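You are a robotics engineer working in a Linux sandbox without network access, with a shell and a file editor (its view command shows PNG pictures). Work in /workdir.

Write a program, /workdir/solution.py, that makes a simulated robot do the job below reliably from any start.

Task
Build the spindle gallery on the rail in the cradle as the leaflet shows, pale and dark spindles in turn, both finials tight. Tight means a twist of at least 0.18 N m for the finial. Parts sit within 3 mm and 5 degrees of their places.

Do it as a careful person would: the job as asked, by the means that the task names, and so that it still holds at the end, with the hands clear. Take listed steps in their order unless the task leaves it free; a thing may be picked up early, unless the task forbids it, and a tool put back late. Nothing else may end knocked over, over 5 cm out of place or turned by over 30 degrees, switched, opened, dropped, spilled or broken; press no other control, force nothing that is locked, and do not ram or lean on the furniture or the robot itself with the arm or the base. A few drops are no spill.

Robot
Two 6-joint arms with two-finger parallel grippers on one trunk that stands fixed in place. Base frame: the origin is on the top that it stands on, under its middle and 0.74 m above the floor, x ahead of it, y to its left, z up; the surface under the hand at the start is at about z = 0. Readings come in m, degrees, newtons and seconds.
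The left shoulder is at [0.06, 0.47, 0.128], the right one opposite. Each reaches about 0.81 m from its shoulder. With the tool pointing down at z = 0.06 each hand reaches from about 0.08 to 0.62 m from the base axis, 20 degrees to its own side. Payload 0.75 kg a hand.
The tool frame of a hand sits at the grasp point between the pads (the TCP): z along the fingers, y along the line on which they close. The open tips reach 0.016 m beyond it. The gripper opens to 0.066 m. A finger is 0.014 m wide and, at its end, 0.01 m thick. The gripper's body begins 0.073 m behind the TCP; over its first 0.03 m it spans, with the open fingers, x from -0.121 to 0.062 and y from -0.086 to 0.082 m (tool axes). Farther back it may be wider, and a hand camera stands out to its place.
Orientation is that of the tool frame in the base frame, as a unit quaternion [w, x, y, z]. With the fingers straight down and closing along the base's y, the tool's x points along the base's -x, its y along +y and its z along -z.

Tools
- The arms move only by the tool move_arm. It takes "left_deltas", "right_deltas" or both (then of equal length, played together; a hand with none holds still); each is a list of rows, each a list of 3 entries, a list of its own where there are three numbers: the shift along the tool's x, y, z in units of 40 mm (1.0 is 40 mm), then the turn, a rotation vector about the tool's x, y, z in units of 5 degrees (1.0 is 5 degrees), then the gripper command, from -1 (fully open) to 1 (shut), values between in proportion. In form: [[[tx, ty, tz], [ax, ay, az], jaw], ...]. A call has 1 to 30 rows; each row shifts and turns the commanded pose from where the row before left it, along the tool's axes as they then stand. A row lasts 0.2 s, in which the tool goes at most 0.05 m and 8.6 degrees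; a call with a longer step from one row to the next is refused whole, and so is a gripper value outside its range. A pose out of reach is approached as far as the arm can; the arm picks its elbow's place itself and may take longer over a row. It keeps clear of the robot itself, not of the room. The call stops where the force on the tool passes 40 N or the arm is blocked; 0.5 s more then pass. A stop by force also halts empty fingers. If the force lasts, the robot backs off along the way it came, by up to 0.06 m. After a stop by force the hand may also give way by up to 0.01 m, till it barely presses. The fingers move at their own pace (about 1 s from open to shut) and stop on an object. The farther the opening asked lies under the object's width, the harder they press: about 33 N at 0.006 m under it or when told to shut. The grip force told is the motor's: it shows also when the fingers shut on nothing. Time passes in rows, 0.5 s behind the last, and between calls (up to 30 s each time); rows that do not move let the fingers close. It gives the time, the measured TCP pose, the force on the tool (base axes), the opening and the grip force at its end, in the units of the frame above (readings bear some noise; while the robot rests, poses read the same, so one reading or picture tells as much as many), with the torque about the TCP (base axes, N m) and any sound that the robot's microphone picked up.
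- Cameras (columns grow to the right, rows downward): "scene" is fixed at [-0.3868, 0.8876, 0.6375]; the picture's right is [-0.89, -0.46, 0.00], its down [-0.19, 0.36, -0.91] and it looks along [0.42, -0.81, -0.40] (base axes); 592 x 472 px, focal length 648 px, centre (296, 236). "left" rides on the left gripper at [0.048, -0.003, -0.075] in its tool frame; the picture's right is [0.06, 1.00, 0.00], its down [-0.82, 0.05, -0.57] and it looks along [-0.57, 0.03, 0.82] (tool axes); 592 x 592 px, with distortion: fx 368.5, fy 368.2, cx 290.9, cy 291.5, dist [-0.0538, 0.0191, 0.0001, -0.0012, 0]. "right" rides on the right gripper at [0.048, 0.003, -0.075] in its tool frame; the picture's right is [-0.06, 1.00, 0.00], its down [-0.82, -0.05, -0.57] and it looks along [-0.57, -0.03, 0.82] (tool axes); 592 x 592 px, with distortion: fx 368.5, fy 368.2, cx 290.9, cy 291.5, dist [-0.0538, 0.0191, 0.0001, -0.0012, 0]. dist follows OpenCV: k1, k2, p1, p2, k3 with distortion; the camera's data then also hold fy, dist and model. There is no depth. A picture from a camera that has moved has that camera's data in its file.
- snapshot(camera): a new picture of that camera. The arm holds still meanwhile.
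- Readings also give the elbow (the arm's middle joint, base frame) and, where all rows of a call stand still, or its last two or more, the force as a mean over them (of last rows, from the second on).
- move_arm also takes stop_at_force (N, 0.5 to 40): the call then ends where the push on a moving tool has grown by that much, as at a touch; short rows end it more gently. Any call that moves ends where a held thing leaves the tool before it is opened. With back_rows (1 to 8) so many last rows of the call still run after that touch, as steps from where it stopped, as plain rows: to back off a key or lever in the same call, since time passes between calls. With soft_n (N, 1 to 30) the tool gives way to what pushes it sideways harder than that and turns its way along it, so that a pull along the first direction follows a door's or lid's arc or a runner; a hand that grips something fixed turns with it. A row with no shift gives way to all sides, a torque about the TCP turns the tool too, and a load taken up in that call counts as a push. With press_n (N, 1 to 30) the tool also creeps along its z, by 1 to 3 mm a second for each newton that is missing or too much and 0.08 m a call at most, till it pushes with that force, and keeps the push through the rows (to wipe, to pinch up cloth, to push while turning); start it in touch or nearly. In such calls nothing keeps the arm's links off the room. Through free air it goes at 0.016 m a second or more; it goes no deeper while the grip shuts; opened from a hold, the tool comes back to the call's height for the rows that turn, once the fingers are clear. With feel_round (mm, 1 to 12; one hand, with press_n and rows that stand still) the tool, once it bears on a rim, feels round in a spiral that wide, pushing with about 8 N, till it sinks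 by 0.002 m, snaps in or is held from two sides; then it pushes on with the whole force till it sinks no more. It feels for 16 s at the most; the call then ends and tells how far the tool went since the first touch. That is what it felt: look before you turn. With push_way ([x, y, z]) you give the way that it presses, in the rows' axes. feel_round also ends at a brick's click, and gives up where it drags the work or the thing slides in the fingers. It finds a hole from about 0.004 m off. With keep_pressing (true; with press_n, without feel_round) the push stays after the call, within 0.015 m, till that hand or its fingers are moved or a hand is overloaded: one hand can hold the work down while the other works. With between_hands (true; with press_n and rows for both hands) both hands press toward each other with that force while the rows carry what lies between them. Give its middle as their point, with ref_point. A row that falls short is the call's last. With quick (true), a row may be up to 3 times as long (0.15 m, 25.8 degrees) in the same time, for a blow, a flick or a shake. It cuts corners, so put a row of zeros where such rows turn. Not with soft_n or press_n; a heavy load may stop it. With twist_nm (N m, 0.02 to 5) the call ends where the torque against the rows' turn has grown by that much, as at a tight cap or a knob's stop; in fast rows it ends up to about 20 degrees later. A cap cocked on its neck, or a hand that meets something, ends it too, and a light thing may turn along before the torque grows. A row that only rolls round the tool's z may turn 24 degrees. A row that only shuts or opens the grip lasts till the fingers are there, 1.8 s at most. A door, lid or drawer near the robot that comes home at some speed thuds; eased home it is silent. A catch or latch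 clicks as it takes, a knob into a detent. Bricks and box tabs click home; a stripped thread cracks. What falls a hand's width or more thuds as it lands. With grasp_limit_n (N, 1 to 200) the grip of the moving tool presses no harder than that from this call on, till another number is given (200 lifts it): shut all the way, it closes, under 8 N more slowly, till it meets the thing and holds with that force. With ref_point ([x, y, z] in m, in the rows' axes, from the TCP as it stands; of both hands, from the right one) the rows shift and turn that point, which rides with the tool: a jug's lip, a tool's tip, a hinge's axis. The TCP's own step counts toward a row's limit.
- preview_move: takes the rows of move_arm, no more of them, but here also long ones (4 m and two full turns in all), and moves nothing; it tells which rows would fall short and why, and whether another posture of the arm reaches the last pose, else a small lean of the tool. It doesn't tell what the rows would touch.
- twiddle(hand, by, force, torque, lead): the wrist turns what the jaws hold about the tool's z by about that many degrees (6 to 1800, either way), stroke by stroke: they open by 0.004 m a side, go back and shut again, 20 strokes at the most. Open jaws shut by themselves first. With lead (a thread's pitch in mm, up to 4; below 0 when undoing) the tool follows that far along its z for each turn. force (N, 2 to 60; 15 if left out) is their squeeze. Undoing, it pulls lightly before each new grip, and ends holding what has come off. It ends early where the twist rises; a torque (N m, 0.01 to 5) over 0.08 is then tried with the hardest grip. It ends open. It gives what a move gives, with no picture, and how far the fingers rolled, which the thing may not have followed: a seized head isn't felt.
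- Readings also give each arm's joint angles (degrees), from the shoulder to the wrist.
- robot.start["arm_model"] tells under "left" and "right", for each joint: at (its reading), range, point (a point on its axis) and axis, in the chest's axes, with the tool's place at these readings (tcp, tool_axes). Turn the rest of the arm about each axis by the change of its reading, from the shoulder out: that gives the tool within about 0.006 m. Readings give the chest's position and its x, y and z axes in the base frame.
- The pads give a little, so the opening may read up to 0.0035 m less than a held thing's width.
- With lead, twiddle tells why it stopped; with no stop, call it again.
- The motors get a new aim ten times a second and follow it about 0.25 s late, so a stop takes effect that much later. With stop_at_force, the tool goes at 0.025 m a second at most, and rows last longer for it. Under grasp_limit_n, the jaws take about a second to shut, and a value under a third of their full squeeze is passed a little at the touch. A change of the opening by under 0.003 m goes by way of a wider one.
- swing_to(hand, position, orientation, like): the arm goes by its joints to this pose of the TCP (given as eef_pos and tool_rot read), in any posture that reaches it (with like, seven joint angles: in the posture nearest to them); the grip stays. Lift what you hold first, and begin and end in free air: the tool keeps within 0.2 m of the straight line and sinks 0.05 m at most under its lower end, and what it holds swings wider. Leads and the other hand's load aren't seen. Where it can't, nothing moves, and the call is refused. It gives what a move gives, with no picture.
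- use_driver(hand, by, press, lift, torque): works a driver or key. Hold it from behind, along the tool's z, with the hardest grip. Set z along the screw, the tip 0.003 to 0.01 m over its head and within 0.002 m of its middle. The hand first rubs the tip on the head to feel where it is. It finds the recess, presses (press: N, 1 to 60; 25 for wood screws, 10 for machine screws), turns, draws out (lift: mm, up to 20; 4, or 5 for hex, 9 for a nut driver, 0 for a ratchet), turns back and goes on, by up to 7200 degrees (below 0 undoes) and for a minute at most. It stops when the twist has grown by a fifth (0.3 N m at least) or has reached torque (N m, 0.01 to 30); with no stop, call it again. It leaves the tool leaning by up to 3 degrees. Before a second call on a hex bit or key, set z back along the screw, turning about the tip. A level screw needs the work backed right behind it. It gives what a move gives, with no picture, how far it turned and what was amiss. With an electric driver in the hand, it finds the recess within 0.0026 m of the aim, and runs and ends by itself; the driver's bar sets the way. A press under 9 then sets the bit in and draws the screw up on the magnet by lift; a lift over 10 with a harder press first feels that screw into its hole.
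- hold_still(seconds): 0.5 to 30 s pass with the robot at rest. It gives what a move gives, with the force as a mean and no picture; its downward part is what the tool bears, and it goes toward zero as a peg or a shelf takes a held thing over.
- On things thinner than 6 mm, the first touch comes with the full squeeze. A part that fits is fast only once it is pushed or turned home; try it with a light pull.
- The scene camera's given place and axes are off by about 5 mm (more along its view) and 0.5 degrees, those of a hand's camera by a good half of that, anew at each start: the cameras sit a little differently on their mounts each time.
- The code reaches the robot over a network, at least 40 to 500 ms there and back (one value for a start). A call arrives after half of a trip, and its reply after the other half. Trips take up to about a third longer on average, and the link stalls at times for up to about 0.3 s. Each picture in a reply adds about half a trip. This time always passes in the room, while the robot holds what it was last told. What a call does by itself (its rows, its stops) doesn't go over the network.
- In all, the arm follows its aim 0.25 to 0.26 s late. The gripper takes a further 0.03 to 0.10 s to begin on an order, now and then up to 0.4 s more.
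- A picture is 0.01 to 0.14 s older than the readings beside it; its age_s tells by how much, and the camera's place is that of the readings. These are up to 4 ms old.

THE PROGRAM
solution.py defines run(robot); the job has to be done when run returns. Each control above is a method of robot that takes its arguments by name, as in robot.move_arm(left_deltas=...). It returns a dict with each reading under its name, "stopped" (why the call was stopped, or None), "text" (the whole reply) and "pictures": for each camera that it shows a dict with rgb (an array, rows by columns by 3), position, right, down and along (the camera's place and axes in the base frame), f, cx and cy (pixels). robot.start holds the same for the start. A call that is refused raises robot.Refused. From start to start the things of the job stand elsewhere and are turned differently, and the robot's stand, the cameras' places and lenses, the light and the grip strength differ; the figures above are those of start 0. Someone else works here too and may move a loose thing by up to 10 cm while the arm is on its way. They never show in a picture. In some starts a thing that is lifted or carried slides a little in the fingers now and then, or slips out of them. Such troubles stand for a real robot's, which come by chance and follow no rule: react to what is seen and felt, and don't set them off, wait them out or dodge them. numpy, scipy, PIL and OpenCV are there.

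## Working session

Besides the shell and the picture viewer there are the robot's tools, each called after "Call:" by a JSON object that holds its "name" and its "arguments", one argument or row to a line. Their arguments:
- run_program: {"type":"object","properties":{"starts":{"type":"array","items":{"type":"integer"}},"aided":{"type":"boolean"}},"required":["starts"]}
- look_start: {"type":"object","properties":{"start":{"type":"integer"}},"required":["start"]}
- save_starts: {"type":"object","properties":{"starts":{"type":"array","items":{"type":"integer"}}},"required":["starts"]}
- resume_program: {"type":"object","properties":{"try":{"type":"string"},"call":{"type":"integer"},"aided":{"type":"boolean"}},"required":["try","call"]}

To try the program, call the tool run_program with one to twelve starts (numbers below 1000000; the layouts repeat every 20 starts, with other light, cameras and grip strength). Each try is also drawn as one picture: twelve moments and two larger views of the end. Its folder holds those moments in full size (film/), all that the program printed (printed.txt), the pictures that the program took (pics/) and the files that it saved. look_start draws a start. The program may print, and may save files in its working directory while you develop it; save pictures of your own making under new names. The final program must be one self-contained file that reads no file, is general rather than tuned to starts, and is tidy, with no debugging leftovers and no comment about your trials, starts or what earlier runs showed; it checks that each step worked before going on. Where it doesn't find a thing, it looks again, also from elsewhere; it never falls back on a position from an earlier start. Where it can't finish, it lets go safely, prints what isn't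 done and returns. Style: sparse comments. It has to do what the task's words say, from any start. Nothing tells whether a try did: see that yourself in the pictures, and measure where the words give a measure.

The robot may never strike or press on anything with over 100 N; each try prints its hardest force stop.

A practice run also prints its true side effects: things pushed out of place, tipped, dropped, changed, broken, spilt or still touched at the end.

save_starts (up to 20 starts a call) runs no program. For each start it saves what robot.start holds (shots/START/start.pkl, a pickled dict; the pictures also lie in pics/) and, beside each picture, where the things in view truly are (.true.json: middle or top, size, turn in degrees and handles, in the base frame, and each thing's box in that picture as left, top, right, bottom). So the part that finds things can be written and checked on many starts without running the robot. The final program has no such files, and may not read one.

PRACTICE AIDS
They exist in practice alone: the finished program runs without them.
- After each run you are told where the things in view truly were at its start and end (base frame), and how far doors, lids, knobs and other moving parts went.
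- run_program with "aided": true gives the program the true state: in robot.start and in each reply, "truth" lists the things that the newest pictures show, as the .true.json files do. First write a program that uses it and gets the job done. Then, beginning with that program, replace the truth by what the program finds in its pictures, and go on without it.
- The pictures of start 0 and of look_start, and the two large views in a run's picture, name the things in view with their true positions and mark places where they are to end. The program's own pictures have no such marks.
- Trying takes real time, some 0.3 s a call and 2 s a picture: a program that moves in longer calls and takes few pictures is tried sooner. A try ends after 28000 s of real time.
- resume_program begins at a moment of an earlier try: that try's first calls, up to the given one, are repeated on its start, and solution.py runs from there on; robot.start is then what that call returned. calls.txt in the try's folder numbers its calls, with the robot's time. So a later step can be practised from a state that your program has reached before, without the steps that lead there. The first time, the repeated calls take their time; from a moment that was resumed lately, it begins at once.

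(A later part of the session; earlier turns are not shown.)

View /tmp/a.png

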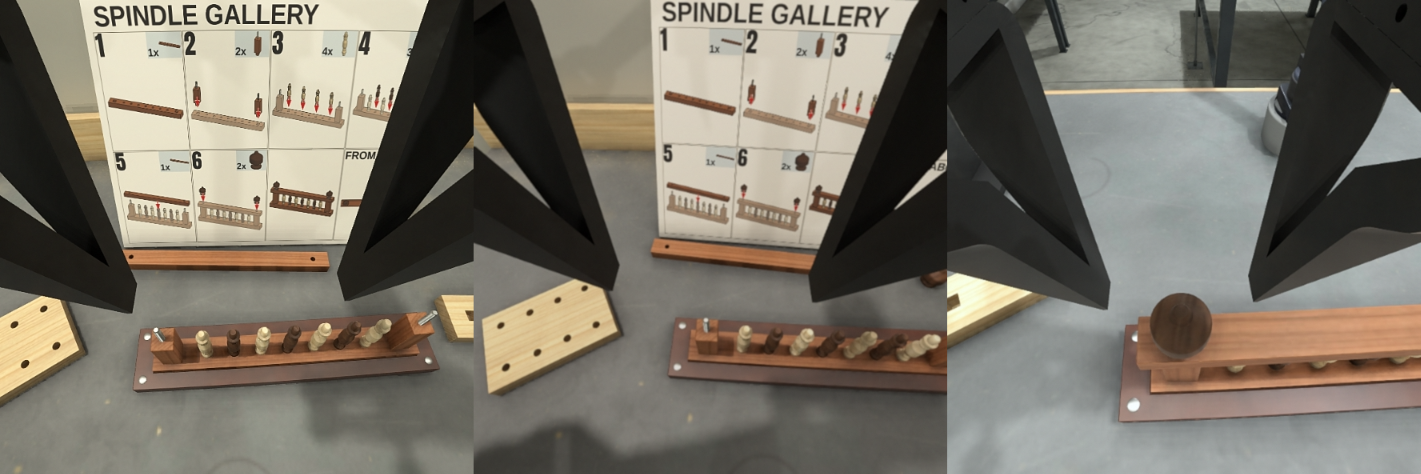

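```bash
cd /workdir; ls; wc -l src/*; cat src/f_plan.py
```

```text
b.sh
dev
f.sh
lay.py
pics
runs
shots
solution.py
src
start0
   77 src/a_geom.py
   70 src/b_shapes.py
  199 src/c_view.py
  292 src/d_world.py
  172 src/e_arm.py
  199 src/f_plan.py
  562 src/g_job.py
 1571 total
# ---------------------------------------------------------------- room to move


def solid(x, y, z, hx, hy, hz, radius=0, rx=0):
    """A box, rounded out by radius, with points along its edges."""
    half = np.array([hx, hy, hz], float)
    points = []
    for k in range(3):
        for corner in block(hx, hy, -hz, hz):
            line = np.tile(corner, (min(int(half[k] / 4) + 2, 40), 1))
            line[:, k] = np.linspace(-half[k], half[k], len(line))
            points.append(line)
    return pose(x, y, z, rx), half, radius, np.unique(np.vstack(points), axis=0)


SPINDLE_SOLIDS = [solid(0, 0, 0, 0, 0, 21, 7), solid(0, 0, 0, 0, 0, 34, 4)]
SOLIDS = {
    "rail": [solid(0, 0, 9, 172, 34, 9), solid(0, 0, 22, 150, 17, 5)],
    "spindle rack": [solid(0, 0, 10, 75, 48, 9)],
    "post rack": [solid(0, 0, 10, 65, 28, 9)],
    "top rail": [solid(0, 0, 0, 150, 12, 8)],
    "leaflet": [solid(0, 67, 132, 214, 0, 148, 3, -26.8), solid(0, 163, 132, 214, 0, 136, 3, 12.5)],
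    "post": [solid(0, 0, -7, 11, 11, 28), solid(0, 0, 0, 0, 0, 45, 3)],
    "spindle": SPINDLE_SOLIDS, "pale": SPINDLE_SOLIDS, "dark": SPINDLE_SOLIDS,
    "finial": [solid(0, 0, 0, 0, 0, 4, 14)],
}
ROBOT_SOLIDS = [solid(0, 0, 30, 0, 0, 20, 55), solid(-70, 0, 300, 60, 0, 300, 40),
                *[solid(60, y, 90, 0, 0, 70, 60) for y in (-470, 470)],
                *[solid(60, y, 0, 70, 70, 10, 5) for y in (-470, 470)]]
FINGER_SLICES = ((17, 2, 8, 0, 8), (2, -13, 13, 1.5, 13), (-13, -30, 18, 3, 19), (-30, -50, 24, 4.5, 26),
                 (-50, -73, 32, 6, 29))


def hand_solids(width):
    fingers = [solid(0, s * (width + y0 + y1) / 2, (z0 + z1) / 2, hx, (y1 - y0) / 2, (z0 - z1) / 2)
               for z0, z1, hx, y0, y1 in FINGER_SLICES for s in (-1, 1)]
    return fingers + [solid(0, 0, -95, 42, max(74, width / 2 + 53), 22, 2), solid(48, 0, -83, 14, 15, 12, 2),
                      solid(-81, 0, -113, 41, 30, 37, 2), solid(0, 0, -190, 0, 0, 50, 50)]


class Crowd:
    """Solids that keep their places to one another."""

    def __init__(self, placed):
        solids = [(T @ S, half, radius, points) for T, group in placed for S, half, radius, points in group]
        self.frames = np.array([inv(s[0]) for s in solids])
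        self.half, self.radius = np.array([s[1] for s in solids]), np.array([s[2] for s in solids], float)
        self.points = np.vstack([apply(s[0], s[3]) for s in solids])
        self.owner = np.concatenate([np.full(len(s[3]), i) for i, s in enumerate(solids)])
        self.starts = np.searchsorted(self.owner, range(len(solids)))
        self.low, self.high = self.bounds(self.points)

    def bounds(self, points):
        return (np.minimum.reduceat(points, self.starts) - self.radius[:, None],
                np.maximum.reduceat(points, self.starts) + self.radius[:, None])

    def distance(self, points, padding=0, among=slice(None)):
        frames = self.frames[among]
        local = points @ frames[:, :3, :3].transpose(0, 2, 1) + frames[:, None, :3, 3]
        outside = np.maximum(abs(local) - self.half[among, None], 0)
        return (np.sqrt(np.einsum("ijk,ijk->ij", outside, outside)) - self.radius[among, None] - padding).min(initial=200)

    def gap(self, other, T, enough=15):
        """The least distance to another crowd that stands at T; none if that one reaches into the table."""
        points = apply(T, other.points)
        low, high = other.bounds(points)
        if low[:, 2].min() < 0:
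            return 0
        near = ((low[:, None] < self.high + enough) & (high[:, None] > self.low - enough)).all(-1)
        mine, theirs = near.any(0), near.any(1)
        a, b = mine[self.owner], theirs[other.owner]
        return min(enough, self.distance(points[b], other.radius[other.owner[b]], mine),
                   other.distance(apply(inv(T), self.points[a]), self.radius[self.owner[a]], theirs))


@lru_cache(None)
def hand_crowd(width):
    return Crowd([(np.eye(4), hand_solids(width))])


def obstacles(world, but=None):
    return Crowd([(np.eye(4), ROBOT_SOLIDS)] + [(t.place, SOLIDS[t.kind]) for t in world.things
                                                if t.known and not t.held and t is not but])


# For each part: its width, the opening to reach round it, the height of the grip on it, the step of its symmetry.
GRIPS = {"post": (22, 42, 0, 90), "pale": (14, 30, 2, 15), "dark": (14, 30, 2, 15),
         "top rail": (24, 42, 2, 180), "finial": (28, 48, 1.5, 15)}


def grasp(kind, tilt=0, roll=0, shift=0, depth=11):
    """The tool in the part's frame, leaning by tilt with its camera side low."""
    return pose(shift, 0, GRIPS[kind][2], rx=roll) @ pose(ry=-tilt) @ DOWN @ pose(z=-depth)


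def grasps(kind, T):
    """For a part at T: (cost, grasp at the pick, grasp once the jaws have squared the part), the cheapest first."""
    if kind == "top rail":
        options = [(tilt / 5 + abs(roll) / 2 + abs(shift) / 10, grasp(kind, tilt, roll, shift), grasp(kind, tilt, 0, shift))
                   for tilt in (0, 10, 20, 30) for roll in (0, -5, 5, -10, 10) for shift in (0, -20, 20, -40, 40)]
    elif lean(T) > 45:
        depth = {"post": 11, "finial": 11}.get(kind, 14.5)
        options = [(tilt / 10, *[grasp(kind, tilt, depth=depth)] * 2) for tilt in (50, 55, 60, 65, 70, 80, 90)]
    else:
        options = [(tilt / 5 if tilt >= 0 else 4 - tilt / 3, *[grasp(kind, tilt)] * 2)
                   for tilt in (0, 10, 15, 20, 25, 30, 35, 40, 45, 50, -10, -20)]
    return sorted(options, key=lambda option: option[0])


def variants(kind, T):
    """The poses in which a part looks the same as at T."""
    same = [T @ pose(rz=yaw) for yaw in range(0, 360, GRIPS[kind][3])]
    return same + [S @ pose(rx=180) for S in same] if kind in ("pale", "dark") and lean(T) > 45 else same


SIGHT_LINE = np.linspace((48, 0, -75), (0, 0, 11), 30)[:25]


def posture_cost(side, T, longest):
    if not (reachable(side, T, longest) and reachable(side, pose(z=35) @ T)):
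        return np.inf
    q = joints(side, T)
    return max(stretch(side, T) - 545, 0) / 8 + max(35 - q[4], 0) / 6 + (q[5] / 100) ** 2 + (q[3] / 60) ** 2


def best_variant(side, kind, T, G, room, penalty, width, longest=582):
    """The cheapest (cost, variant of T) at which the tool can come down with the grasp G."""
    best = np.inf, T
    for posture, V in sorted(((posture_cost(side, V @ G, longest), V) for V in variants(kind, T)), key=lambda c: c[0]):
        gap, cost = np.inf, posture
        for z in (0, 12, 25, 45):
            if cost < best[0]:
                gap = min(gap, room.gap(hand_crowd(width), pose(z=z) @ V @ G))
                cost = posture + 30 / (1 + gap) - 30 / 16 if gap > 0.5 else np.inf
        if cost < best[0]:
            cost += 3 * (room.distance(apply(V @ G, SIGHT_LINE)) < 4) + penalty(side, V @ G, width)
            best = min(best, (cost, V), key=lambda c: c[0])
    return best


Berth = namedtuple("Berth", "holder local")
Route = namedtuple("Route", "cost side part begin grasp berth")


def berth_place(berth):
    return berth.holder.place @ berth.local if berth.holder else berth.local


class Planner:
    """Chooses arm, grasp and turn for taking a part to a berth: a pose in a holder or, without one, on the table."""

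    def __init__(self, world, penalty):
        self.room = lru_cache(None)(lambda part: obstacles(world, but=part))
        self.penalty, self.known = penalty, {}

    def best(self, side, part, T, G, *limits):
        key = side, part, T.tobytes(), G.tobytes(), limits
            self.known[key] = best_variant(side, part.kind, T, G, self.room(part), self.penalty, *limits)

    def leave(self, side, part, G, berth):
        """The cost of leaving a part, held by G, at a berth, and the berth turned to suit."""
        screwed = part.kind == "finial" and berth.holder is not None
        if screwed and lean(G) < 174:
            return np.inf, berth
        cost, end = self.best(side, part, berth_place(berth), G, GRIPS[part.kind][0] + 8, 570 if screwed else 582)
        return cost, Berth(berth.holder, inv(berth.holder.place) @ end if berth.holder else end)

    def route(self, part, start, berth, bound):
        best = Route(bound, *[None] * 5)
        for cost, G, held in grasps(part.kind, start):
            for side in SHOULDER if cost < best.cost else ():
                there = cost + self.leave(side, part, held, berth)[0]
                if there < best.cost:
                    here, begin = self.best(side, part, start, G, GRIPS[part.kind][1])
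                    best = min(best, Route(here + there, side, part, begin, G, berth), key=lambda r: r.cost)
        return best

    def table_berths(self, part, rest):
        """Clear spots on the table, those that both arms reach best first."""
        solids = Crowd([(rest, SOLIDS[part.kind])])
        spots = [pose(x, y) for x in range(100, 460, 20) for y in range(-240, 241, 30)]
        gaps = [max(self.room(part).gap(solids, pose(z=2) @ T, 70), 0) for T in spots]
        costs = [500 / (1 + gap) + max(stretch(side, T @ DOWN) for side in SHOULDER) / 8 for T, gap in zip(spots, gaps)]
        return [Berth(None, spots[i] @ rest) for i in np.argsort(costs)[:15] if gaps[i] > 20]

    def plan(self, parts, goal, stopovers):
        """The best route for one of the parts: to the goal or, where that is hard, to a stopover. May be None."""
        best = Route(np.inf, *[None] * 5)
        for part in parts:
            best = min(best, self.route(part, part.place, goal, best.cost), key=lambda r: r.cost)
        for part in parts:
            for berth in stopovers(part) if best.cost > 18 else ():
                onward = self.route(part, berth_place(berth), goal, best.cost - 8)
                first = self.route(part, part.place, berth, best.cost - 8) if onward.side else onward
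                if first.side:
                    best = first._replace(cost=max(first.cost, onward.cost) + 8)
        return best if best.side else None
```

```bash
cd /workdir; cat src/g_job.py
```

```text
# ---------------------------------------------------------------- finding things

LOOKOUTS = ((170, 140, 0), (280, 160, 0), (270, 340, 0), (80, 250, 0), (140, 260, -90), (200, 10, 0),
            (380, 280, 0), (330, 450, 0), (170, 400, -60), (20, 230, -100), (-10, 330, -120), (-60, 410, -155), (190, 520, 20))
CRUISE = 115


class Scout:
    """Moves the arms about, one at a time, and keeps the map up to date."""

    def __init__(self, robot):
        self.world = World()
        self.arms = {side: Arm(robot, self.world, side) for side in SHOULDER}
        self.rail, self.leaflet, self.spindle_rack, self.post_rack, self.top = (
            Thing(self.world, kind) for kind in ("rail", "leaflet", "spindle rack", "post rack", "top rail"))
        self.posts = [Thing(self.world, "post") for _ in POST_PLACES]
        self.spindles = [Thing(self.world, "spindle") for _ in SPINDLE_PLACES]
        self.finials = [Thing(self.world, "finial") for _ in range(2)]
        self.racks = {self.post_rack: POST_PLACES, self.spindle_rack: SPINDLE_PLACES}
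        for (rack, places), parts in zip(self.racks.items(), (self.posts, self.spindles)):
            for part, T in zip(parts, places):
                part.put(rack, T, IN_HOLE)
        self.steps, self.views, self.busy = [], [], None

    def load(self, arm):
        return next((t for t in self.world.things if t.parent is arm), None)

    def hull(self, arm):
        part = self.load(arm)
        return Crowd([(np.eye(4), hand_solids(arm.width))] + ([(part.local, SOLIDS[part.kind])] if part else []))

    def travel(self, arm, goal):
        """Up, across at the lowest height that is clear, and down."""
        if self.busy not in (arm, None):
            self.park(self.busy)
        self.busy, hand = arm, self.hull(arm)
        room, here, routes = obstacles(self.world), arm.place, []
        least = max(T[2, 3] + max(CRUISE - apply(T, hand.points)[:, 2].min(), 0) for T in (here, goal))
        for z in np.arange(least, max(least + 1, 345), 20):
            A, B = (within_reach(arm.side, pose(z=z - T[2, 3]) @ T) for T in (here, goal))
            routes.append((min(room.gap(hand, T) for T in path(arm.side, A, B, 20)), A, B))
            if routes[-1][0] >= 15:
                break
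        _, A, B = max(routes, key=lambda r: r[0])
        arm.move(*[T for T, end in ((A, here), (B, goal)) if norm(T - end) > 1], goal, step=30 if self.load(arm) else 40)

    def park(self, arm):
        self.busy = None
        self.travel(arm, rest_pose(arm.side))
        self.busy = None

    def vantage(self, arm, T, point):
        """T, drawn back to bring a point into the camera's view, as far as there is room."""
        room, along = obstacles(self.world), (T @ arm.mount)[:2, 2]
        back = pose(*-25 * along / norm(along))
        for _ in range(6):
            ray = apply(inv(T @ arm.mount), point)
            if ray[2] > 0.83 * norm(ray) or room.gap(self.hull(arm), back @ T) < 12 or not reachable(arm.side, back @ T):
                break
            T = back @ T
        return T

    def lookout(self, side, x, y, yaw=0):
        arm = self.arms[side]
        self.travel(arm, pose(x, y, 300, rz=yaw) @ DOWN)
        if arm.width < 64 and not self.load(arm):
            arm.grip(FULL_OPENING)
        view = arm.look()
        if arm.width > 64:
            self.world.calibrate(view)
        self.anchor(view)
        self.views.append(view)

    def lookouts(self, side):
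        sign = 1 if side == "left" else -1
        return [(side, x, sign * y, sign * yaw) for x, y, yaw in LOOKOUTS]

    def anchor(self, view):
        self.arms[view.side].advance(view.q)
        view.camera = self.arms[view.side].camera(view)
        if self.rail.known and self.world.in_sight(view, self.rail) > 150:
            self.world.observe(view, self.rail, least=0.7)

    def occupant(self, berth):
        place = berth_place(berth)[:3, 3]
        return next((t for t in self.world.things if t.parent is berth.holder and t.known
                     and norm(t.place[:3, 3] - place) < 14), None)

    def vacancies(self, part):
        """The empty seats and holes that suit a part."""
        holes = [Berth(rack, T) for rack, places in self.racks.items() for T in places
                 if part.kind in COLUMNS and rack.known and (rack is self.post_rack) == (part.kind == "post")]
        seats = [seat for kind, seat in self.steps if kind == part.kind]
        return [berth for berth in seats + holes if not self.occupant(berth)]

    def guesses(self, thing, views):
        """Where a thing may be, as (holder, pose, spread)."""
        for berth in sorted(self.vacancies(thing), key=lambda b: norm(berth_place(b)[:2, 3] - thing.last[:2, 3]))[:3]:
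            yield *berth, (0.2, 0.2, 2, 0.3, 0.3, 0.3)
        pattern = PATTERNS[thing.kind]
        for score, T in self.world.search(views, pattern):
            if pattern.turns == 180 and T[:2, 0] @ thing.last[:2, 0] < 0:
                T = T @ pose(rz=180)
            for rest in pattern.rests if score > 0.5 else ():
                yield None, T @ rest, ON_TABLE

    def locate(self, thing, views):
        """Searches pictures for a thing and checks each guess against its outline."""
        before, best = self.world.save(), (0.6, None)
        for guess in self.guesses(thing, views):
            thing.put(*guess)
            if thing is self.leaflet:
                return True
            shares = [0]
            for view in sorted(views, key=lambda v: -self.world.in_sight(v, thing))[:2]:
                self.arms[view.side].advance(view.q)
                shares.append(self.world.observe(view, thing, least=0.6, widest=10) or 0)
                if shares[-1] >= 0.6:
                    break
            best = max(best, (shares[-1] - 0.05 * thing.fallen, self.world.save()), key=lambda b: b[0])
            self.world.restore(before)
            if best[0] > 0.88:
                break
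        if best[1]:
            self.world.restore(best[1])
        return thing.known

    def examine(self, part):
        """Finds a part afresh in pictures from close by."""
        spot, room = part.place[:3, 3], obstacles(self.world)
        arm = self.arms[min(SHOULDER, key=lambda side: norm(SHOULDER[side] - spot))]
        outward, views = np.degrees(np.arctan2(*(spot - SHOULDER[arm.side])[1::-1])), []
        for yaw in (-35, 35):
            tools = (pose(*spot[:2], z, rz=outward + yaw) @ pose(-back) @ DOWN
                     for z in (130, 170, 220) for back in (40, 80, 120))
            T = next((T for T in tools if reachable(arm.side, T) and room.gap(self.hull(arm), T) >= 15), None)
            if T is not None:
                self.travel(arm, T)
                views.append(arm.look())
                self.anchor(views[-1])
        self.views += views
        part.lose()
        return bool(views) and self.locate(part, views)

    def find(self, thing):
        """Tries the pictures at hand, then looks from one place after another, near where the thing was last seen first."""
        spots = self.lookouts("left") + self.lookouts("right")
        spots.sort(key=lambda spot: norm(thing.last[:2, 3] - spot[1:3] - turn((0, 0, spot[3]))[:2, 0] * 40))
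        while not (self.views and self.locate(thing, self.views) and (not thing.fallen or self.examine(thing))):
            if not spots:
                raise Trouble(f"the {thing.kind} is nowhere to be seen")
            self.lookout(*spots.pop(0))

    def survey(self):
        for arm in self.arms.values():
            arm.move(pose(z=max(290 - arm.place[2, 3], 5)) @ arm.place)
        self.park(self.arms["left"])
        for side in ("right", "left"):
            for spot in self.lookouts(side)[3::-1]:
                self.lookout(*spot)
        self.chart()

    def chart(self):
        if not self.rail.known:
            self.find(self.rail)
        for view in sorted(self.views, key=lambda v: -self.world.in_sight(v, self.rail)):
            self.anchor(view)
        for thing in (self.leaflet, *self.racks, self.top, *self.finials):
            if not thing.known:
                self.find(thing)

    def sort_spindles(self):
        """Tells the rack's places apart: three dark spindles, four pale ones and an empty hole."""
        rack, tones = self.spindle_rack, [[] for _ in self.spindles]
        arm = self.arms["left" if rack.place[1, 3] > 0 else "right"]
        for dx, dy in ((-20, 0), (10, 40), (10, -40), (-50, 0)):
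            self.travel(arm, pose(rack.place[0, 3] + dx, rack.place[1, 3] + dy, 250) @ DOWN)
            view = arm.look()
            self.see(view, rack)
            to_camera = inv(view.camera)
            order = sorted(range(len(self.spindles)), key=lambda i: -norm((to_camera @ self.spindles[i].place)[:3, 3]))
            bodies = moved(to_camera @ rack.place, SHAPES[rack.kind][1:2])
            for i in order:
                bodies += moved(to_camera @ self.spindles[i].place, [("hole", [lathe((3, -28))]), ("pale", SPINDLE[:3])])
            hidden = [(None, pieces) for _, pieces in moved(inv(arm.mount), finger_bodies(view.width))]
            light = np.log(view.image + 10).mean(-1)
            labels = view.paint(bodies + hidden)[0]
            wood = np.median(light[labels == 1])
            for k, i in enumerate(order):
                hole = view.paint(bodies[:2 * k + 2] + [(None, [])] + bodies[2 * k + 3:] + hidden)[0] == 2 * k + 2
                body = labels == 2 * k + 3
                if hole.sum() > 12 and body.sum() > 60:
                    tones[i].append((np.median(light[body]) - wood, np.median(light[hole]) - wood))
            if all(tones):
                body, hole = np.array([np.mean(t, 0) for t in tones]).T
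                order = np.argsort(body)
                rest = order[3:][np.argsort(hole[order[3:]])]
                if body[order[3]] - body[order[2]] > 0.2 and hole[rest[1]] - hole[rest[0]] > 0.15:
                    for i, spindle in enumerate(self.spindles):
                        spindle.kind = "dark" if i in order[:3] else "pale"
                    self.spindles.pop(rest[0]).lose()
                    return
        raise Trouble("the spindles cannot be told apart")

    def see(self, view, thing, least=0.5):
        """Brings the place of a thing on the table up to date."""
        if thing is self.rail:
            for doubt in (0, 1):
                self.arms[view.side].bias.loosen(doubt * np.array([0.3, 0.5, 0.5, 1.5, 1.5, 1.5]))
                share = self.world.observe(view, thing, least=0.55)
                if share is None or share >= 0.55 or self.world.in_sight(view, thing) < 150:
                    return
            raise Trouble("the rail is not where it was expected")
        else:
            thing.loosen((1.5, 1.5, 0, 0, 0, 0.7))
            share = self.world.follow(view, thing, (10, 10, 0.2, 0.15, 0.15, 6))
            if (share or 0) < least:
                thing.lose()
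                raise Trouble(f"the {thing.kind} is not where it was")


# ---------------------------------------------------------------- the job

# For each part: the points that have to find their holes, and how far they sink from there to the seat.
FEET = {"post": ([(0, 0, -49)], 14), "pale": ([(0, 0, -38)], 10), "dark": ([(0, 0, -38)], 10),
        "top rail": ([(-POST_X, 0, -8), (POST_X, 0, -8)], 27), "finial": ([(0, 0, -18)], 11)}
NUDGES = np.array([(0, 0), (0, 0), (1.5, 0), (-1.5, 0), (0, 1.2), (0, -1.2), (3, 0), (-3, 0)])
TOP_LEAD = np.array([0.7, 0])
SLIDES = [pose(x, 0, z, ry=tilt) for x, z, tilt in ((0, -7, 0), (0, 7, 0), (0, 0, 9), (0, 0, -9), (6, 0, 0), (-6, 0, 0),
                                                    (0, -14, 0), (0, 0, 20), (0, 0, -20))]
FINIAL_Z, STROKE = 117, 150


def misfit(part, berth):
    """How far the part's feet are from their places in a berth: x, y and z for each."""
    feet = FEET[part.kind][0]
    return apply(inv(berth_place(berth)) @ part.place, feet) - feet


def carrier(part, berth, x=0, y=0, z=0):
    """The pose of the tool that holds the part at that offset from a berth."""
    return berth_place(berth) @ pose(x, y, z) @ inv(part.local)


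class Job(Scout):
    def __init__(self, robot):
        super().__init__(robot)
        self.tight, self.shunned, self.aim, self.as_taken = set(), [], None, None

    @property
    def done(self):
        """The parts of the first steps, as far as these are finished."""
        parts = []
        for kind, seat in self.steps:
            part = self.occupant(seat)
            if not part or misfit(part, seat)[:, 2].max() > 2.2 or kind == "finial" and part not in self.tight:
                break
            parts.append(part)
        return parts

    def penalty(self, side, T, width):
        """What speaks against a pose of the tool: the robot's own body, or trouble that came there before."""
        offs = [unpose(inv(S) @ T) for other, S in self.shunned if other == side]
        repeats = sum(norm(off[:3]) < 15 and norm(off[3:]) < 12 for off in offs)
        return 4 * repeats + (0, 5, 15, np.inf)[self.arms[side].cramp(T, width)]

    def list_steps(self):
        """The leaflet's order; within each step, the seats that are hardest to reach come first."""
        rightward = 1 if self.rail.place[1, 0] < 0 else -1
        rows = (("post", (-POST_X, POST_X), 62), ("pale", (90, 30, -30, -90), 55), ("dark", (60, 0, -60), 55),
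                ("top rail", (0,), 91), ("finial", (-POST_X, POST_X), FINIAL_Z))
        self.steps = [(kind, Berth(self.rail, pose(rightward * x, 0, z))) for kind, xs, z in rows for x in xs]

    def stopovers(self, planner, part):
        if part.kind not in COLUMNS:
            return planner.table_berths(part, PATTERNS[part.kind].rests[0] @ pose(rz=90))
        return [berth for berth in self.vacancies(part) if berth is not self.steps[len(self.done)][1]]

    def pick(self, route):
        arm, part, G = self.arms[route.side], route.part, route.grasp
        support, opening, self.aim = part.parent or part, GRIPS[part.kind][1], (arm.side, route.begin @ G)
        part.put(part.parent, part.local @ inv(part.place) @ route.begin,
                 IN_HOLE if part.parent else (3, 3, 0.2, 0.15, 0.15, 1))
        hover = pose(z=max(145 - (part.place @ G)[2, 3], 60)) @ part.place @ G
        self.travel(arm, self.vantage(arm, hover, part.place[:3, 3]))
        arm.grip(opening)
        view = arm.look()
        if self.world.in_sight(view, support) > 20:
            self.see(view, support, 0.55)
        above = pose(z=hover[2, 3] - (part.place @ G)[2, 3]) @ part.place @ G
        if norm(above[:2, 3] - arm.place[:2, 3]) > 20:
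            self.travel(arm, above)
        for height in (35, 12, 0, 10, 0, 10, 0):
            arm.move(pose(z=height) @ part.place @ G, step=15)
            self.see(arm.look(), support, 0.4)
            off = unpose(inv(part.place @ G) @ arm.place)
            if height == 0 and norm(off[:2]) < 2 and abs(off[2]) < 2.5:
                break
        if norm(off[:2]) > 4.5 or not -(10 if part.kind == "post" else 5) < off[2] < 5:
            raise Trouble(f"the hand does not get to the {part.kind}")
        self.close_on(arm, part)
        self.as_taken = inv(arm.place) @ part.place
        self.as_taken[1, 3] = 0
        width, _, _, symmetry = GRIPS[part.kind]
        part.put(arm, self.as_taken, (1.5, width / 28, 1.5, 3, 3, 2 if symmetry > 15 else 0.1))
        arm.move(pose(z=16) @ arm.place, step=8)
        arm.move(pose(z=35) @ arm.place, step=15)
        self.check_hold(arm, part)

    def close_on(self, arm, part, force=200):
        arm.grip(0, grasp_limit_n=force)
        if abs(arm.width + 1.2 - GRIPS[part.kind][0]) > 2.8:
            part.lose()
            raise Trouble(f"the fingers missed the {part.kind}")

    def check_hold(self, arm, part):
        """Takes a picture and measures in it how the part lies in the fingers."""
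        view = arm.look()
        if arm.empty:
            raise Trouble(f"the {part.kind} has slipped out")
        part.loosen((0.2, 0.05, 0.2, 0.1, 0.4, 0.05))
        self.world.follow(view, part, (2.5, 0.5, 3, 0.7, 4, 0.5), [inv(part.local) @ self.as_taken, *SLIDES])
        return view

    def sight(self, arm, part, berth):
        view = self.check_hold(arm, part)
        self.see(view, berth.holder, 0.3)
        return misfit(part, berth)

    def line_up(self, arm, part, berth, nudge, heights):
        for height in heights:
            arm.move(carrier(part, berth, *nudge, height), step=10)
            off = self.sight(arm, part, berth)
            if height < heights[0] and norm(off[:, :2] - nudge, axis=1).max() < 0.9:
                break

    def push(self, arm, part, berth, nudge, height, enough):
        """Lowers the held part till it meets something. Gives how far its feet then are from their seats."""
        arrived = arm.move(carrier(part, berth, *nudge, height), step=1.5, stop_at_force=14)
        off = self.sight(arm, part, berth)
        stalled = height < 0 or not arrived and np.ptp(off[:, 2]) < 3  # the joints' friction alone can end a guarded move
        if stalled and off[:, 2].max() > enough:
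            arm.press(5)
            off = self.sight(arm, part, berth)
        return off

    def insert(self, arm, part, berth):
        """Lines the held part up over its holes and pushes it in; a finial only as far as its thread."""
        depth = FEET[part.kind][1]
        aim, enough = {"top rail": (depth - 8, depth - 3), "finial": (-4, 7)}.get(part.kind, (-4, 1.2))
        self.aim = arm.side, carrier(part, berth)
        self.travel(arm, carrier(part, berth, z=depth + 22))
        for nudge in NUDGES + (TOP_LEAD if part is self.top else 0):
            self.sight(arm, part, berth)
            for y in (35, -35) if part is self.top else ():  # it hides the gallery from straight above
                arm.move(carrier(part, berth, 0, y, depth + 18), step=15)
                self.sight(arm, part, berth)
            self.line_up(arm, part, berth, nudge, depth + np.array([10, 5, 4, 4, 4]))
            off = self.push(arm, part, berth, nudge, aim, enough)
            if off[:, 2].max() < depth - 3:
                return
            arm.move(carrier(part, berth, *off[:, :2].mean(0), max(depth + 18, off[:, 2].max() + 12)), step=8)
        raise Trouble(f"the {part.kind} does not go into its seat")

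    def lower_on_tenons(self, arm, part, berth):
        """Brings the top rail, which is on the studs, down over the ends of the spindles."""
        for nudge in NUDGES + TOP_LEAD:
            off = misfit(part, berth)
            if off[:, 2].max() < 12 or norm(off[:, :2] - nudge, axis=1).max() > 1.5:
                self.line_up(arm, part, berth, nudge, (18, 15))
            if self.push(arm, part, berth, nudge, -4, 1.2)[:, 2].max() < 7:
                return
        raise Trouble("the top rail does not go over the spindles")

    def set_down(self, arm, part, berth):
        def tool(height):
            return pose(z=height) @ berth.local @ inv(part.local)

        self.travel(arm, tool(40))
        self.anchor(self.check_hold(arm, part))
        arm.move(tool(12), step=10)
        arm.move(tool(-8), step=1.5, stop_at_force=12)

    def let_go(self, arm, part):
        """Lays the held part on a clear spot of the table, however it sits in the fingers."""
        lowest = apply(arm.place, self.hull(arm).points)[:, 2].min()
        rest = pose(*-part.place[:2, 3], 5 - lowest) @ part.place
        tools = [berth.local @ inv(part.local) for berth in Planner(self.world, self.penalty).table_berths(part, rest)]
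        goal = next((T for T in tools if reachable(arm.side, T)), None)
        if goal is None:
            raise Trouble(f"there is no place to leave the {part.kind}")
        self.travel(arm, pose(z=25) @ goal)
        arm.move(pose(z=-12) @ goal, step=1.5, stop_at_force=12)
        arm.grip(GRIPS[part.kind][1])
        part.lose()
        arm.move(pose(z=60) @ arm.place, step=15)

    def deliver(self, arm, part, berths):
        """Takes the held part to the first of the berths that its grasp allows, and leaves it there."""
        planner = Planner(self.world, self.penalty)
        options = (planner.leave(arm.side, part, inv(part.local), b) for b in berths + self.stopovers(planner, part))
        berth = next((b for cost, b in options if cost < np.inf), None)
        if berth is None:
            self.let_go(arm, part)
        elif berth.holder is None:
            self.set_down(arm, part, berth)
            arm.grip(GRIPS[part.kind][0] + 14)
            part.put(None, pose(*(part.place - berth.local)[:2, 3]) @ berth.local, (3, 3, 0.2, 0.15, 0.15, 1))
            arm.move(pose(z=40) @ arm.place, step=15)
            self.see(arm.look(), part)
        elif part.kind == "finial":
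            self.insert(arm, part, berth)
            arm.roll(STROKE - arm.q[5], twist_nm=0.08, grasp_limit_n=15, press_n=5)
            part.put(self.rail, berth.local @ pose(z=5), (0.2, 0.2, 1.5, 0.2, 0.2, 0.1))
        else:
            self.insert(arm, part, berth)
            if part is self.top:
                self.lower_on_tenons(arm, part, berth)
            arm.grip(GRIPS[part.kind][0] + 10)
            part.put(*berth, IN_HOLE)
            arm.move(pose(z=30) @ arm.place, step=15)
            self.confirm(arm, part)

    def confirm(self, arm, part):
        """Measures how a part that was let go stands in its holes."""
        view = arm.look()
        self.see(view, part.parent, 0.3)
        part.loosen((0.2, 0.2, 1.5, 0.2, 0.3, 0.1))
        share = self.world.follow(view, part, (0.4, 0.4, 5, 0.4, 1, 0.2))
        if share is not None and share < 0.3:
            part.lose()
            raise Trouble(f"the {part.kind} does not stand where it was left")

    def regrip(self, arm, finial, force):
        """Opens, rises, winds the wrist back and takes the finial afresh. Gives the finial's height over its seat."""
        def tool(height):  # a post that leans outward would lift the top rail's far end once the finial is snug
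            middle = apply(self.rail.place, (np.copysign(POST_X - 0.5, finial.local[0, 3]), 0, finial.local[2, 3] + height))
            return pose(*middle, rz=heading(arm.place @ DOWN)) @ grasp("finial")

        arm.grip(40)
        arm.move(tool(16), step=10)
        arm.roll(-STROKE - arm.q[5])
        for heights in ((0,), (10, 0), (10, 0), ()):
            view = arm.look()
            self.see(view, self.rail)
            finial.loosen((0.1, 0.1, 1, 0, 0, 0))
            if (self.world.follow(view, finial, (0.5, 0.5, 4, 0.5, 0.5, 0.1)) or 0) < 0.3:
                finial.lose()
                raise Trouble("the finial is not on its stud")
            off = unpose(inv(tool(0)) @ arm.place)
            if norm(off[:2]) < 1.8 and abs(off[2]) < 2.5:
                break
            for height in heights:
                arm.move(tool(height), step=10)
        self.close_on(arm, finial, force)
        return finial.local[2, 3] - FINIAL_Z

    def screw(self, finial):
        """Runs a finial down its stud with a light grip, then tightens it with the full one."""
        arm = self.arms[min(SHOULDER, key=lambda side: stretch(side, finial.place @ DOWN))]
        arm = self.busy if self.busy and norm(self.busy.place[:3, 3] - finial.place[:3, 3]) < 25 else arm
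        if norm(arm.place[:3, 3] - finial.place[:3, 3]) > 25:
            self.travel(arm, pose(*finial.place[:3, 3] + (0, 0, 45)) @ grasp("finial"))
            self.see(arm.look(), self.rail)
        snug, tries = False, 0
        for count in range(24):
            height = self.regrip(arm, finial, 200 if snug else 15)
            if not (snug and height < 1.5):
                feed = {"press_n": 5} if height > 4 and count % 3 == 2 else {"sink": 0.8}
                snug = not arm.roll(STROKE - arm.q[5], twist_nm=0.08, grasp_limit_n=15, **feed)
                tries = tries if snug else 0
            elif arm.roll(49, step=5, twist_nm=max(0.25 - 0.02 * tries, 0.19)):  # slipping pads creep off in long strokes
                snug, tries = tries % 2 == 0, tries + 1
            else:
                arm.press(5)
                arm.grip(48)
                arm.move(pose(z=45) @ arm.place, step=15)
                self.confirm(arm, finial)
                return self.tight.add(finial)
        raise Trouble("the finial does not come tight")

    def advance(self):
        """Does the next thing that the state of the work calls for."""
        if not self.steps:
            self.survey()
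            return self.list_steps()
        if len(self.spindles) == len(SPINDLE_PLACES) and self.spindle_rack.known:
            return self.sort_spindles()
        kind, seat = self.steps[len(self.done)]
        if self.busy and self.load(self.busy):
            return self.deliver(self.busy, self.load(self.busy), [seat])
        for thing in (*self.racks, self.top, *self.finials, *self.posts, *self.spindles):
            if not thing.known:
                self.views = []
                return self.find(thing)
        part = self.occupant(seat)
        if part and kind == "finial":
            return self.screw(part)
        planner = Planner(self.world, self.penalty)
        parts = [part] if part else [t for t in self.world.things if t.kind == kind and t.known and t not in self.done]
        route = planner.plan(parts, seat, lambda part: self.stopovers(planner, part))
        if not route:
            for loose in (part for part in parts if not part.parent):
                loose.lose()
            raise Trouble(f"there is no way to bring the {kind} to its seat")
        self.pick(route)
        self.deliver(self.arms[route.side], route.part, [route.berth, seat])

    def back_off(self):
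        """Lifts the hand out of the work, and notes it if a part has left the fingers."""
        arm = self.busy
        if self.aim:
            self.shunned.append(self.aim)
        if arm:
            part = self.load(arm)
            if part and arm.empty:
                part.lose()
            if not self.load(arm):
                arm.grip(arm.width + 10)
            arm.move(pose(z=np.clip(200 - arm.place[2, 3], 10, 70)) @ arm.place, step=15)
            if self.rail.known:
                x, y = self.rail.place[:2, 3]
                self.lookout(arm.side, x - 30, y + np.sign(SHOULDER[arm.side][1]) * 110)

    def work(self):
        troubled, troubles, furthest = False, 0, 0
        for _ in range(100):
            try:
                if troubled:
                    self.back_off()
                troubled, self.aim = False, None
                self.advance()
            except Trouble as trouble:
                print("Trouble:", trouble)
                troubled, troubles = True, troubles + 1
            if len(self.done) > furthest:
                troubles, furthest = 0, len(self.done)
            if troubles > 6 or self.steps and len(self.done) == len(self.steps):
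                break

    def leave(self):
        """Ends with the hands empty and clear of the work."""
        for _ in range(3):
            arm = self.busy
            if not arm:
                return
            try:
                if self.load(arm) and not arm.empty:
                    self.let_go(arm, self.load(arm))
                self.park(arm)
            except Trouble as trouble:
                print("Trouble:", trouble)


def run(robot):
    job = Job(robot)
    job.work()
    job.leave()
    if not job.steps:
        print("Not done: the parts were not all found, so nothing was built")
    for kind, _ in job.steps[len(job.done):]:
        print("Not done:", kind)
```

```bash
cd /workdir; cat src/e_arm.py; cat dev/mix.py; cat /tmp/t7.py; cat b.sh
```

```text
# ---------------------------------------------------------------- the arms

FULL_OPENING, LONGEST = 66.0, 592.0
LOWEST, HIGHEST = np.array([-170, -85, 0, -150, 12, -165]), np.array([170, 78, 160, 150, 120, 165])


class Trouble(Exception):
    pass


def reachable(side, T, longest=LONGEST):
    q = joints(side, T)
    return 130 < stretch(side, T) <= longest and bool(((q >= LOWEST) & (q <= HIGHEST)).all())


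def within_reach(side, T):
    """T, drawn toward the shoulder if it lies too far out, and turned if it lies beyond a joint's end."""
    wanted = T[:3, 3]
    for _ in range(6):
        T = pose(*wanted - T[:3, 3]) @ T
        w = wanted - HAND * T[:3, 2] - SHOULDER[side]
        share = np.sqrt(max(LONGEST ** 2 - w[2] ** 2, 0)) / norm(w[:2])
        q = joints(side, pose(*(min(share, 1) - 1) * w[:2]) @ T)
        T = forward(side, np.clip(q, LOWEST - 2, HIGHEST + 2))
        if ((q > LOWEST - 2.1) & (q < HIGHEST + 2.1)).all():
            break
    return T


def rest_pose(side):
    return pose(300, SHOULDER[side][1], 290) @ DOWN


def path(side, A, B, step):
    """Poses from A to B, eased at both ends: on a straight line, or on an arc if they lie far round the shoulder."""
    qa, qb = joints(side, A), joints(side, B)
    straight = [0, 1, 2] if abs(qb[0] - qa[0]) < 90 else [2]
    count = int(np.ceil(1.2 * max(norm(B[:3, 3] - A[:3, 3]) / step, abs(qb - qa).max() / 7, 0.5)))
    poses = []
    for t in np.arange(1, count + 1) / count:
        share = t - 0.08 * np.sin(2 * np.pi * t)
        T = forward(side, qa + share * (qb - qa))
        T[straight, 3] = (A + share * (B - A))[straight, 3]
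        poses.append(within_reach(side, T))
    return poses


class Arm(Hand):
    """Keeps track of the commanded pose and leads it by the joints' friction and sag."""

    def __init__(self, robot, world, side):
        super().__init__(world, side)
        self.robot, self.shift, self.jaw = robot, np.zeros(3), -1.0
        self.read(robot.start)
        self.resync()

    def read(self, reply):
        w, *xyz = reply[self.side + "_tool_rot"]
        self.reading = pose(*1000 * np.array(reply[self.side + "_eef_pos"]))
        self.reading[:3, :3] = Rotation.from_quat([*xyz, w]).as_matrix()
        self.q = joints(self.side, pose(*self.shift) @ self.reading)
        self.width = 1000 * reply[self.side + "_width"]
        self.reply = reply

    @property
    def empty(self):
        return self.width < 3.5

    def lag(self, q):
        radius = norm(forward(self.side, q)[:2, 3] - SHOULDER[self.side][:2]) / 1000
        sag = np.array([0, 0.46 - 3.65 * radius, -0.38, 0.06, -0.07, 0])
        return sag + self.slack * [0.17, 0.35 + 1.9 * radius, 0.4, 0.14, 0.28, 0.17]

    def resync(self, sag=0.0):
        """After a call that has moved the commanded pose by itself, and left that share of the sag's lead in it."""
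        self.slack, self.sure = np.zeros(6), False
        self.command = self.q + sag * self.lag(self.q)

    def row(self, step):
        step = unpose(step)
        return [(step[:3] / 40).tolist(), (step[3:] / 5).tolist(), self.jaw]

    def cramp(self, T, width):
        """Asks the robot how near to its own body the hand would be at T with that opening: 0 (free) to 3 (barred)."""
        inward = np.r_[SHOULDER[self.side][:2] - T[:2, 3], 0]
        if norm(inward) > 250:
            return 0
        inward /= norm(inward)
        wider = (width - self.width) / 2 * abs(inward @ T[:3, 1])  # the robot answers for the present opening
        ends = [pose(*(margin + wider) * inward + (0, 0, -margin)) @ T for margin in (-5, 0, 6)]
        stations = [joints(self.side, S) - self.error for S in (rest_pose(self.side), pose(z=200) @ T, *ends)]
        steps = [q for a, b in zip([self.command] + stations, stations[:3]) for q in np.linspace(a, b, 4)]
        poses = [forward(self.side, q) for q in steps + stations[3:]]
        rows = [self.row(inv(A) @ B) for A, B in zip(poses, poses[1:])]
        try:
            short = re.search(r"short: row ([\d, ]+)", self.robot.preview_move(**{self.side + "_deltas": rows})["text"])
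        except self.robot.Refused:
            return 0
        return sum(int(n) > len(rows) - 3 for n in short[1].split(",")) if short else 0

    def play_rows(self, rows, options):
        """False if the stop that the options ask for came; any other stop is a trouble."""
        try:
            self.read(self.robot.move_arm(**{self.side + "_deltas": rows}, **options))
        except self.robot.Refused as refusal:
            self.resync()
            raise Trouble(f"a move was refused: {refusal}")
        if self.reply["stopped"]:
            self.resync(0.7)
            if "left the tool" in self.reply["stopped"] or not {"stop_at_force", "twist_nm"} & set(options):
                raise Trouble(self.reply["stopped"])
        elif "out of reach" in self.reply["text"]:
            wanted, self.command = self.command, self.q + self.lag(self.q)
            if norm(forward(self.side, wanted)[:3, 3] - forward(self.side, self.command)[:3, 3]) > 20:
                raise Trouble(f"the {self.side} hand fell short")
        elif "press_n" in options:
            self.resync(0.2)
        return not self.reply["stopped"]

    def send(self, commands, **options):
        rows, last = [], forward(self.side, self.command)
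        for q in commands:
            T = forward(self.side, q)
            step = unpose(inv(last) @ T)
            count = int(max(norm(step[:3]) / 45, norm(step[3:]) / 8)) + 1
            for share in 1 / np.arange(count, 0, -1):
                ahead = between(last, T, share)
                rows.append(self.row(inv(last) @ ahead))
                last = ahead
        self.command = commands[-1]
        return all(self.play_rows(rows[i:i + 30], options) for i in range(0, len(rows), 30))

    def move(self, *goals, step=30, **options):
        """Through true poses of the tool."""
        commands, q, here = [], self.q, self.place
        for goal in goals:
            height = here[2, 3]
            for T in path(self.side, here, within_reach(self.side, goal), step):
                ahead = joints(self.side, T) - self.error
                self.slack = np.clip(self.slack + (ahead - q) / 0.06, -1, 1)
                q, here = ahead, T
                commands.append(q + self.lag(q))
        done = self.send(commands, **options)
        if self.command is commands[-1] and not options and goals[-1][2, 3] < height + 1:
            self.command = self.command + (0.6 if self.sure else 1) * (self.q - q)
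            self.sure = True
        return done

    def roll(self, degrees, step=24, sink=0.0, **options):
        """Turns the last joint alone."""
        count = int(abs(degrees) / step) + 1
        self.command = joints(self.side, forward(self.side, self.command) @ pose(z=sink, rz=degrees))
        return self.play_rows([self.row(pose(z=sink / count, rz=degrees / count))] * count, options)

    def press(self, force):
        """Creeps straight down till the tool bears on its work with that force."""
        self.play_rows([self.row(pose())] * 8, {"press_n": force, "push_way": (-self.place[2, :3]).tolist()})

    def grip(self, width, **options):
        self.jaw = float(np.clip(1 - 2 * width / FULL_OPENING, -1, 1))
        self.send([self.command], **options)

    def look(self):
        picture = self.robot.snapshot(camera=self.side)["pictures"][self.side]
        view = View(self.side, picture, self.width)
        self.shift += 0.25 * (view.tool[:3, 3] - self.reading[:3, 3] - self.shift)
        self.q = view.q
        self.advance(view.q)
        view.camera = self.camera(view)
        return view


exec(open('/workdir/dev/pl.py').read().split("if __name__")[0])
import random
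from multiprocessing import Pool
TR={s:truth(s) for s in range(20)}
def items(s,name): return [t for t in TR[s] if t['name']==name]
def layout(seed):
    R=random.Random(seed);W=World();P={}
    def add(kind,M,parent=None):
        t=Thing(W,kind);t.put(parent,M,IN_HOLE);P.setdefault(kind,[]).append(t);return t
    def at(t,z=0,j=0): 
        c=np.array(t['centre'])*1e3;return pose(c[0]+R.uniform(-j,j),c[1]+R.uniform(-j,j),z,rz=t['yaw']+R.uniform(-j,j)/3)
    while True:
        s=R.randrange(20)
        if items(s,'bottom rail') and items(s,'leaflet'): break
    rail=add('rail',at(items(s,'bottom rail')[0]));add('leaflet',at(items(s,'leaflet')[0])@pose(y=-96.5))
    for kind,z,gap in (('spindle rack',0,15),('post rack',0,15),('top rail',8,15),('finial',18,15),('finial',18,15)):
        for k in range(500):
            s2=R.randrange(20);c=items(s2,kind)
            if not c or not items(s2,'bottom rail'): continue
            M=at(R.choice(c),z,25)
            if 'rack' in kind: M=pose(0,rail.place[1,3]-items(s2,'bottom rail')[0]['centre'][1]*1e3)@M
            if kind=='finial' and R.random()<.6:
                M=pose(R.uniform(0,530),R.uniform(-470,-20),18)
                if not 150<norm(M[:2,3]-(60,-470))<530 or norm(M[:2,3])<130: continue
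            C=Crowd([(M,SOLIDS[kind])])
            if obstacles(W).gap(C,pose(z=2),gap)>=gap and Crowd([(P['leaflet'][0].place,[solid(0,200,10,215,200,9)])]).gap(C,pose(z=2),22)>=22: break
        else: return None
        t=add(kind,M)
        if kind=='post rack':
            for T in POST_PLACES: add('post',T,t)
        if kind=='spindle rack':
            for T,k in zip(SPINDLE_PLACES,('pale','dark','pale','pale','dark','pale','dark',None)):
                if k: add(k,T,t)
    return W,P
def trial(seed):
    L=layout(seed)
    if not L: return seed,None,None
    W,P=L;rail=P['rail'][0];out=[]
    desc={k:[t.place[:2,3].round().tolist()+[round(heading(t.place))] for t in P[k]] for k in ('rail','leaflet','spindle rack','post rack','top rail','finial')}
    racks={k:(P[r][0],pl) for k,r,pl in (('pale','spindle rack',SPINDLE_PLACES),('dark','spindle rack',SPINDLE_PLACES),('post','post rack',POST_PLACES))}
    rw=1 if rail.place[1,0]<0 else -1
    seq=[('post',x,62) for x in(-128,128)]+[('pale',x,55) for x in(90,30,-30,-90)]+[('dark',x,55) for x in(60,0,-60)]+[('top rail',0,91)]+[('finial',x,117) for x in(-128,128)]
    seq=[(k,rw*x,z) for k,x,z in seq];done=[]
    for i,(k,x,z) in enumerate(seq):
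      for rep in range(4):
        parts=[t for t in P.get(k,[]) if t not in done]
        pl=Planner(W,lambda *a:0);goal=Berth(rail,pose(x,0,z))
        def stop(part):
            if k in racks:
                B=[Berth(rail,pose(x,0,z)) for k2,x,z in seq[i+1:] if k2==k]+[Berth(racks[k][0],T) for T in racks[k][1]]
                return [b for b in B if all(norm(berth_place(b)[:3,3]-t.place[:3,3])>10 for t in W.things)]
            return pl.table_berths(part,PATTERNS[k].rests[0]@pose(rz=90))
        f=pl.plan(parts,goal,stop)
        if not f or rep==3: out.append((k,'NONE' if not f else 'LOOP',99));parts[0].put(rail,pose(x,0,z),IN_HOLE);done.append(parts[0]);break
        out.append((k,f.side[0]+str(round(180-lean(f.grasp)))+('' if f.berth is goal else '*'),round(f.cost)));f.part.put(*f.berth,IN_HOLE)
        if f.berth is goal: done.append(f.part);break
    return seed,desc,out
if __name__=='__main__':
    with Pool(int(sys.argv[3])) as p:
        n=0
        for seed,desc,out in p.imap_unordered(trial,range(int(sys.argv[1]),int(sys.argv[2]))):
            if not out: continue
            n+=1
            if max(o[2] for o in out)>27: print(seed,[o for o in out if o[2]>27],desc,flush=True)
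        print('n',n)
exec(open('/workdir/dev/st.py').read())
W,v=restore('031_start181',121)
top=next(t for t in W.things if t.kind=='top rail');rail=W.things[0];leaf=W.things[1]
print('leaflet',unpose(leaf.place).round(1),'true',[(t['centre'],t['yaw']) for t in truth(1) if t['name']=='leaflet'])
top.put(None,pose(370,-16,8,rz=-94),IN_HOLE)
room=obstacles(W,but=top)
print('gap',room.gap(Crowd([(top.place,SOLIDS['top rail'])]),pose(z=2),60))
for w in (42,34,30):
  for roll in (0,5,10,15,20):
    o=[]
    for shift in (-120,-80,-40,0,40,80,120):
        best=(-9,)
        for tilt in (0,10,20,30):
          for V in variants('top rail',top.place):
            for r in (roll,-roll):
              for side in SHOULDER:
                s=shift if V[1,0]<0 else -shift
                T=V@grasp('top rail',tilt,r,s)
                if posture_cost(side,T,582)<np.inf:
                    best=max(best,(round(min(room.gap(hand_crowd(w),pose(z=z)@T) for z in (0,12,25,45)),1),side[0],tilt))
        o.append('%s'%' '.join(map(str,best)))
    print(w,roll,' | '.join(o))
cd /workdir; cat src/[a-z]_*.py > solution.py; [ "$1" = final ] || cat dev/dbg.py >> solution.py; python -m pyflakes solution.py 2>/dev/null; python -c "import ast;ast.parse(open('solution.py').read())"; wc -l solution.py
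```

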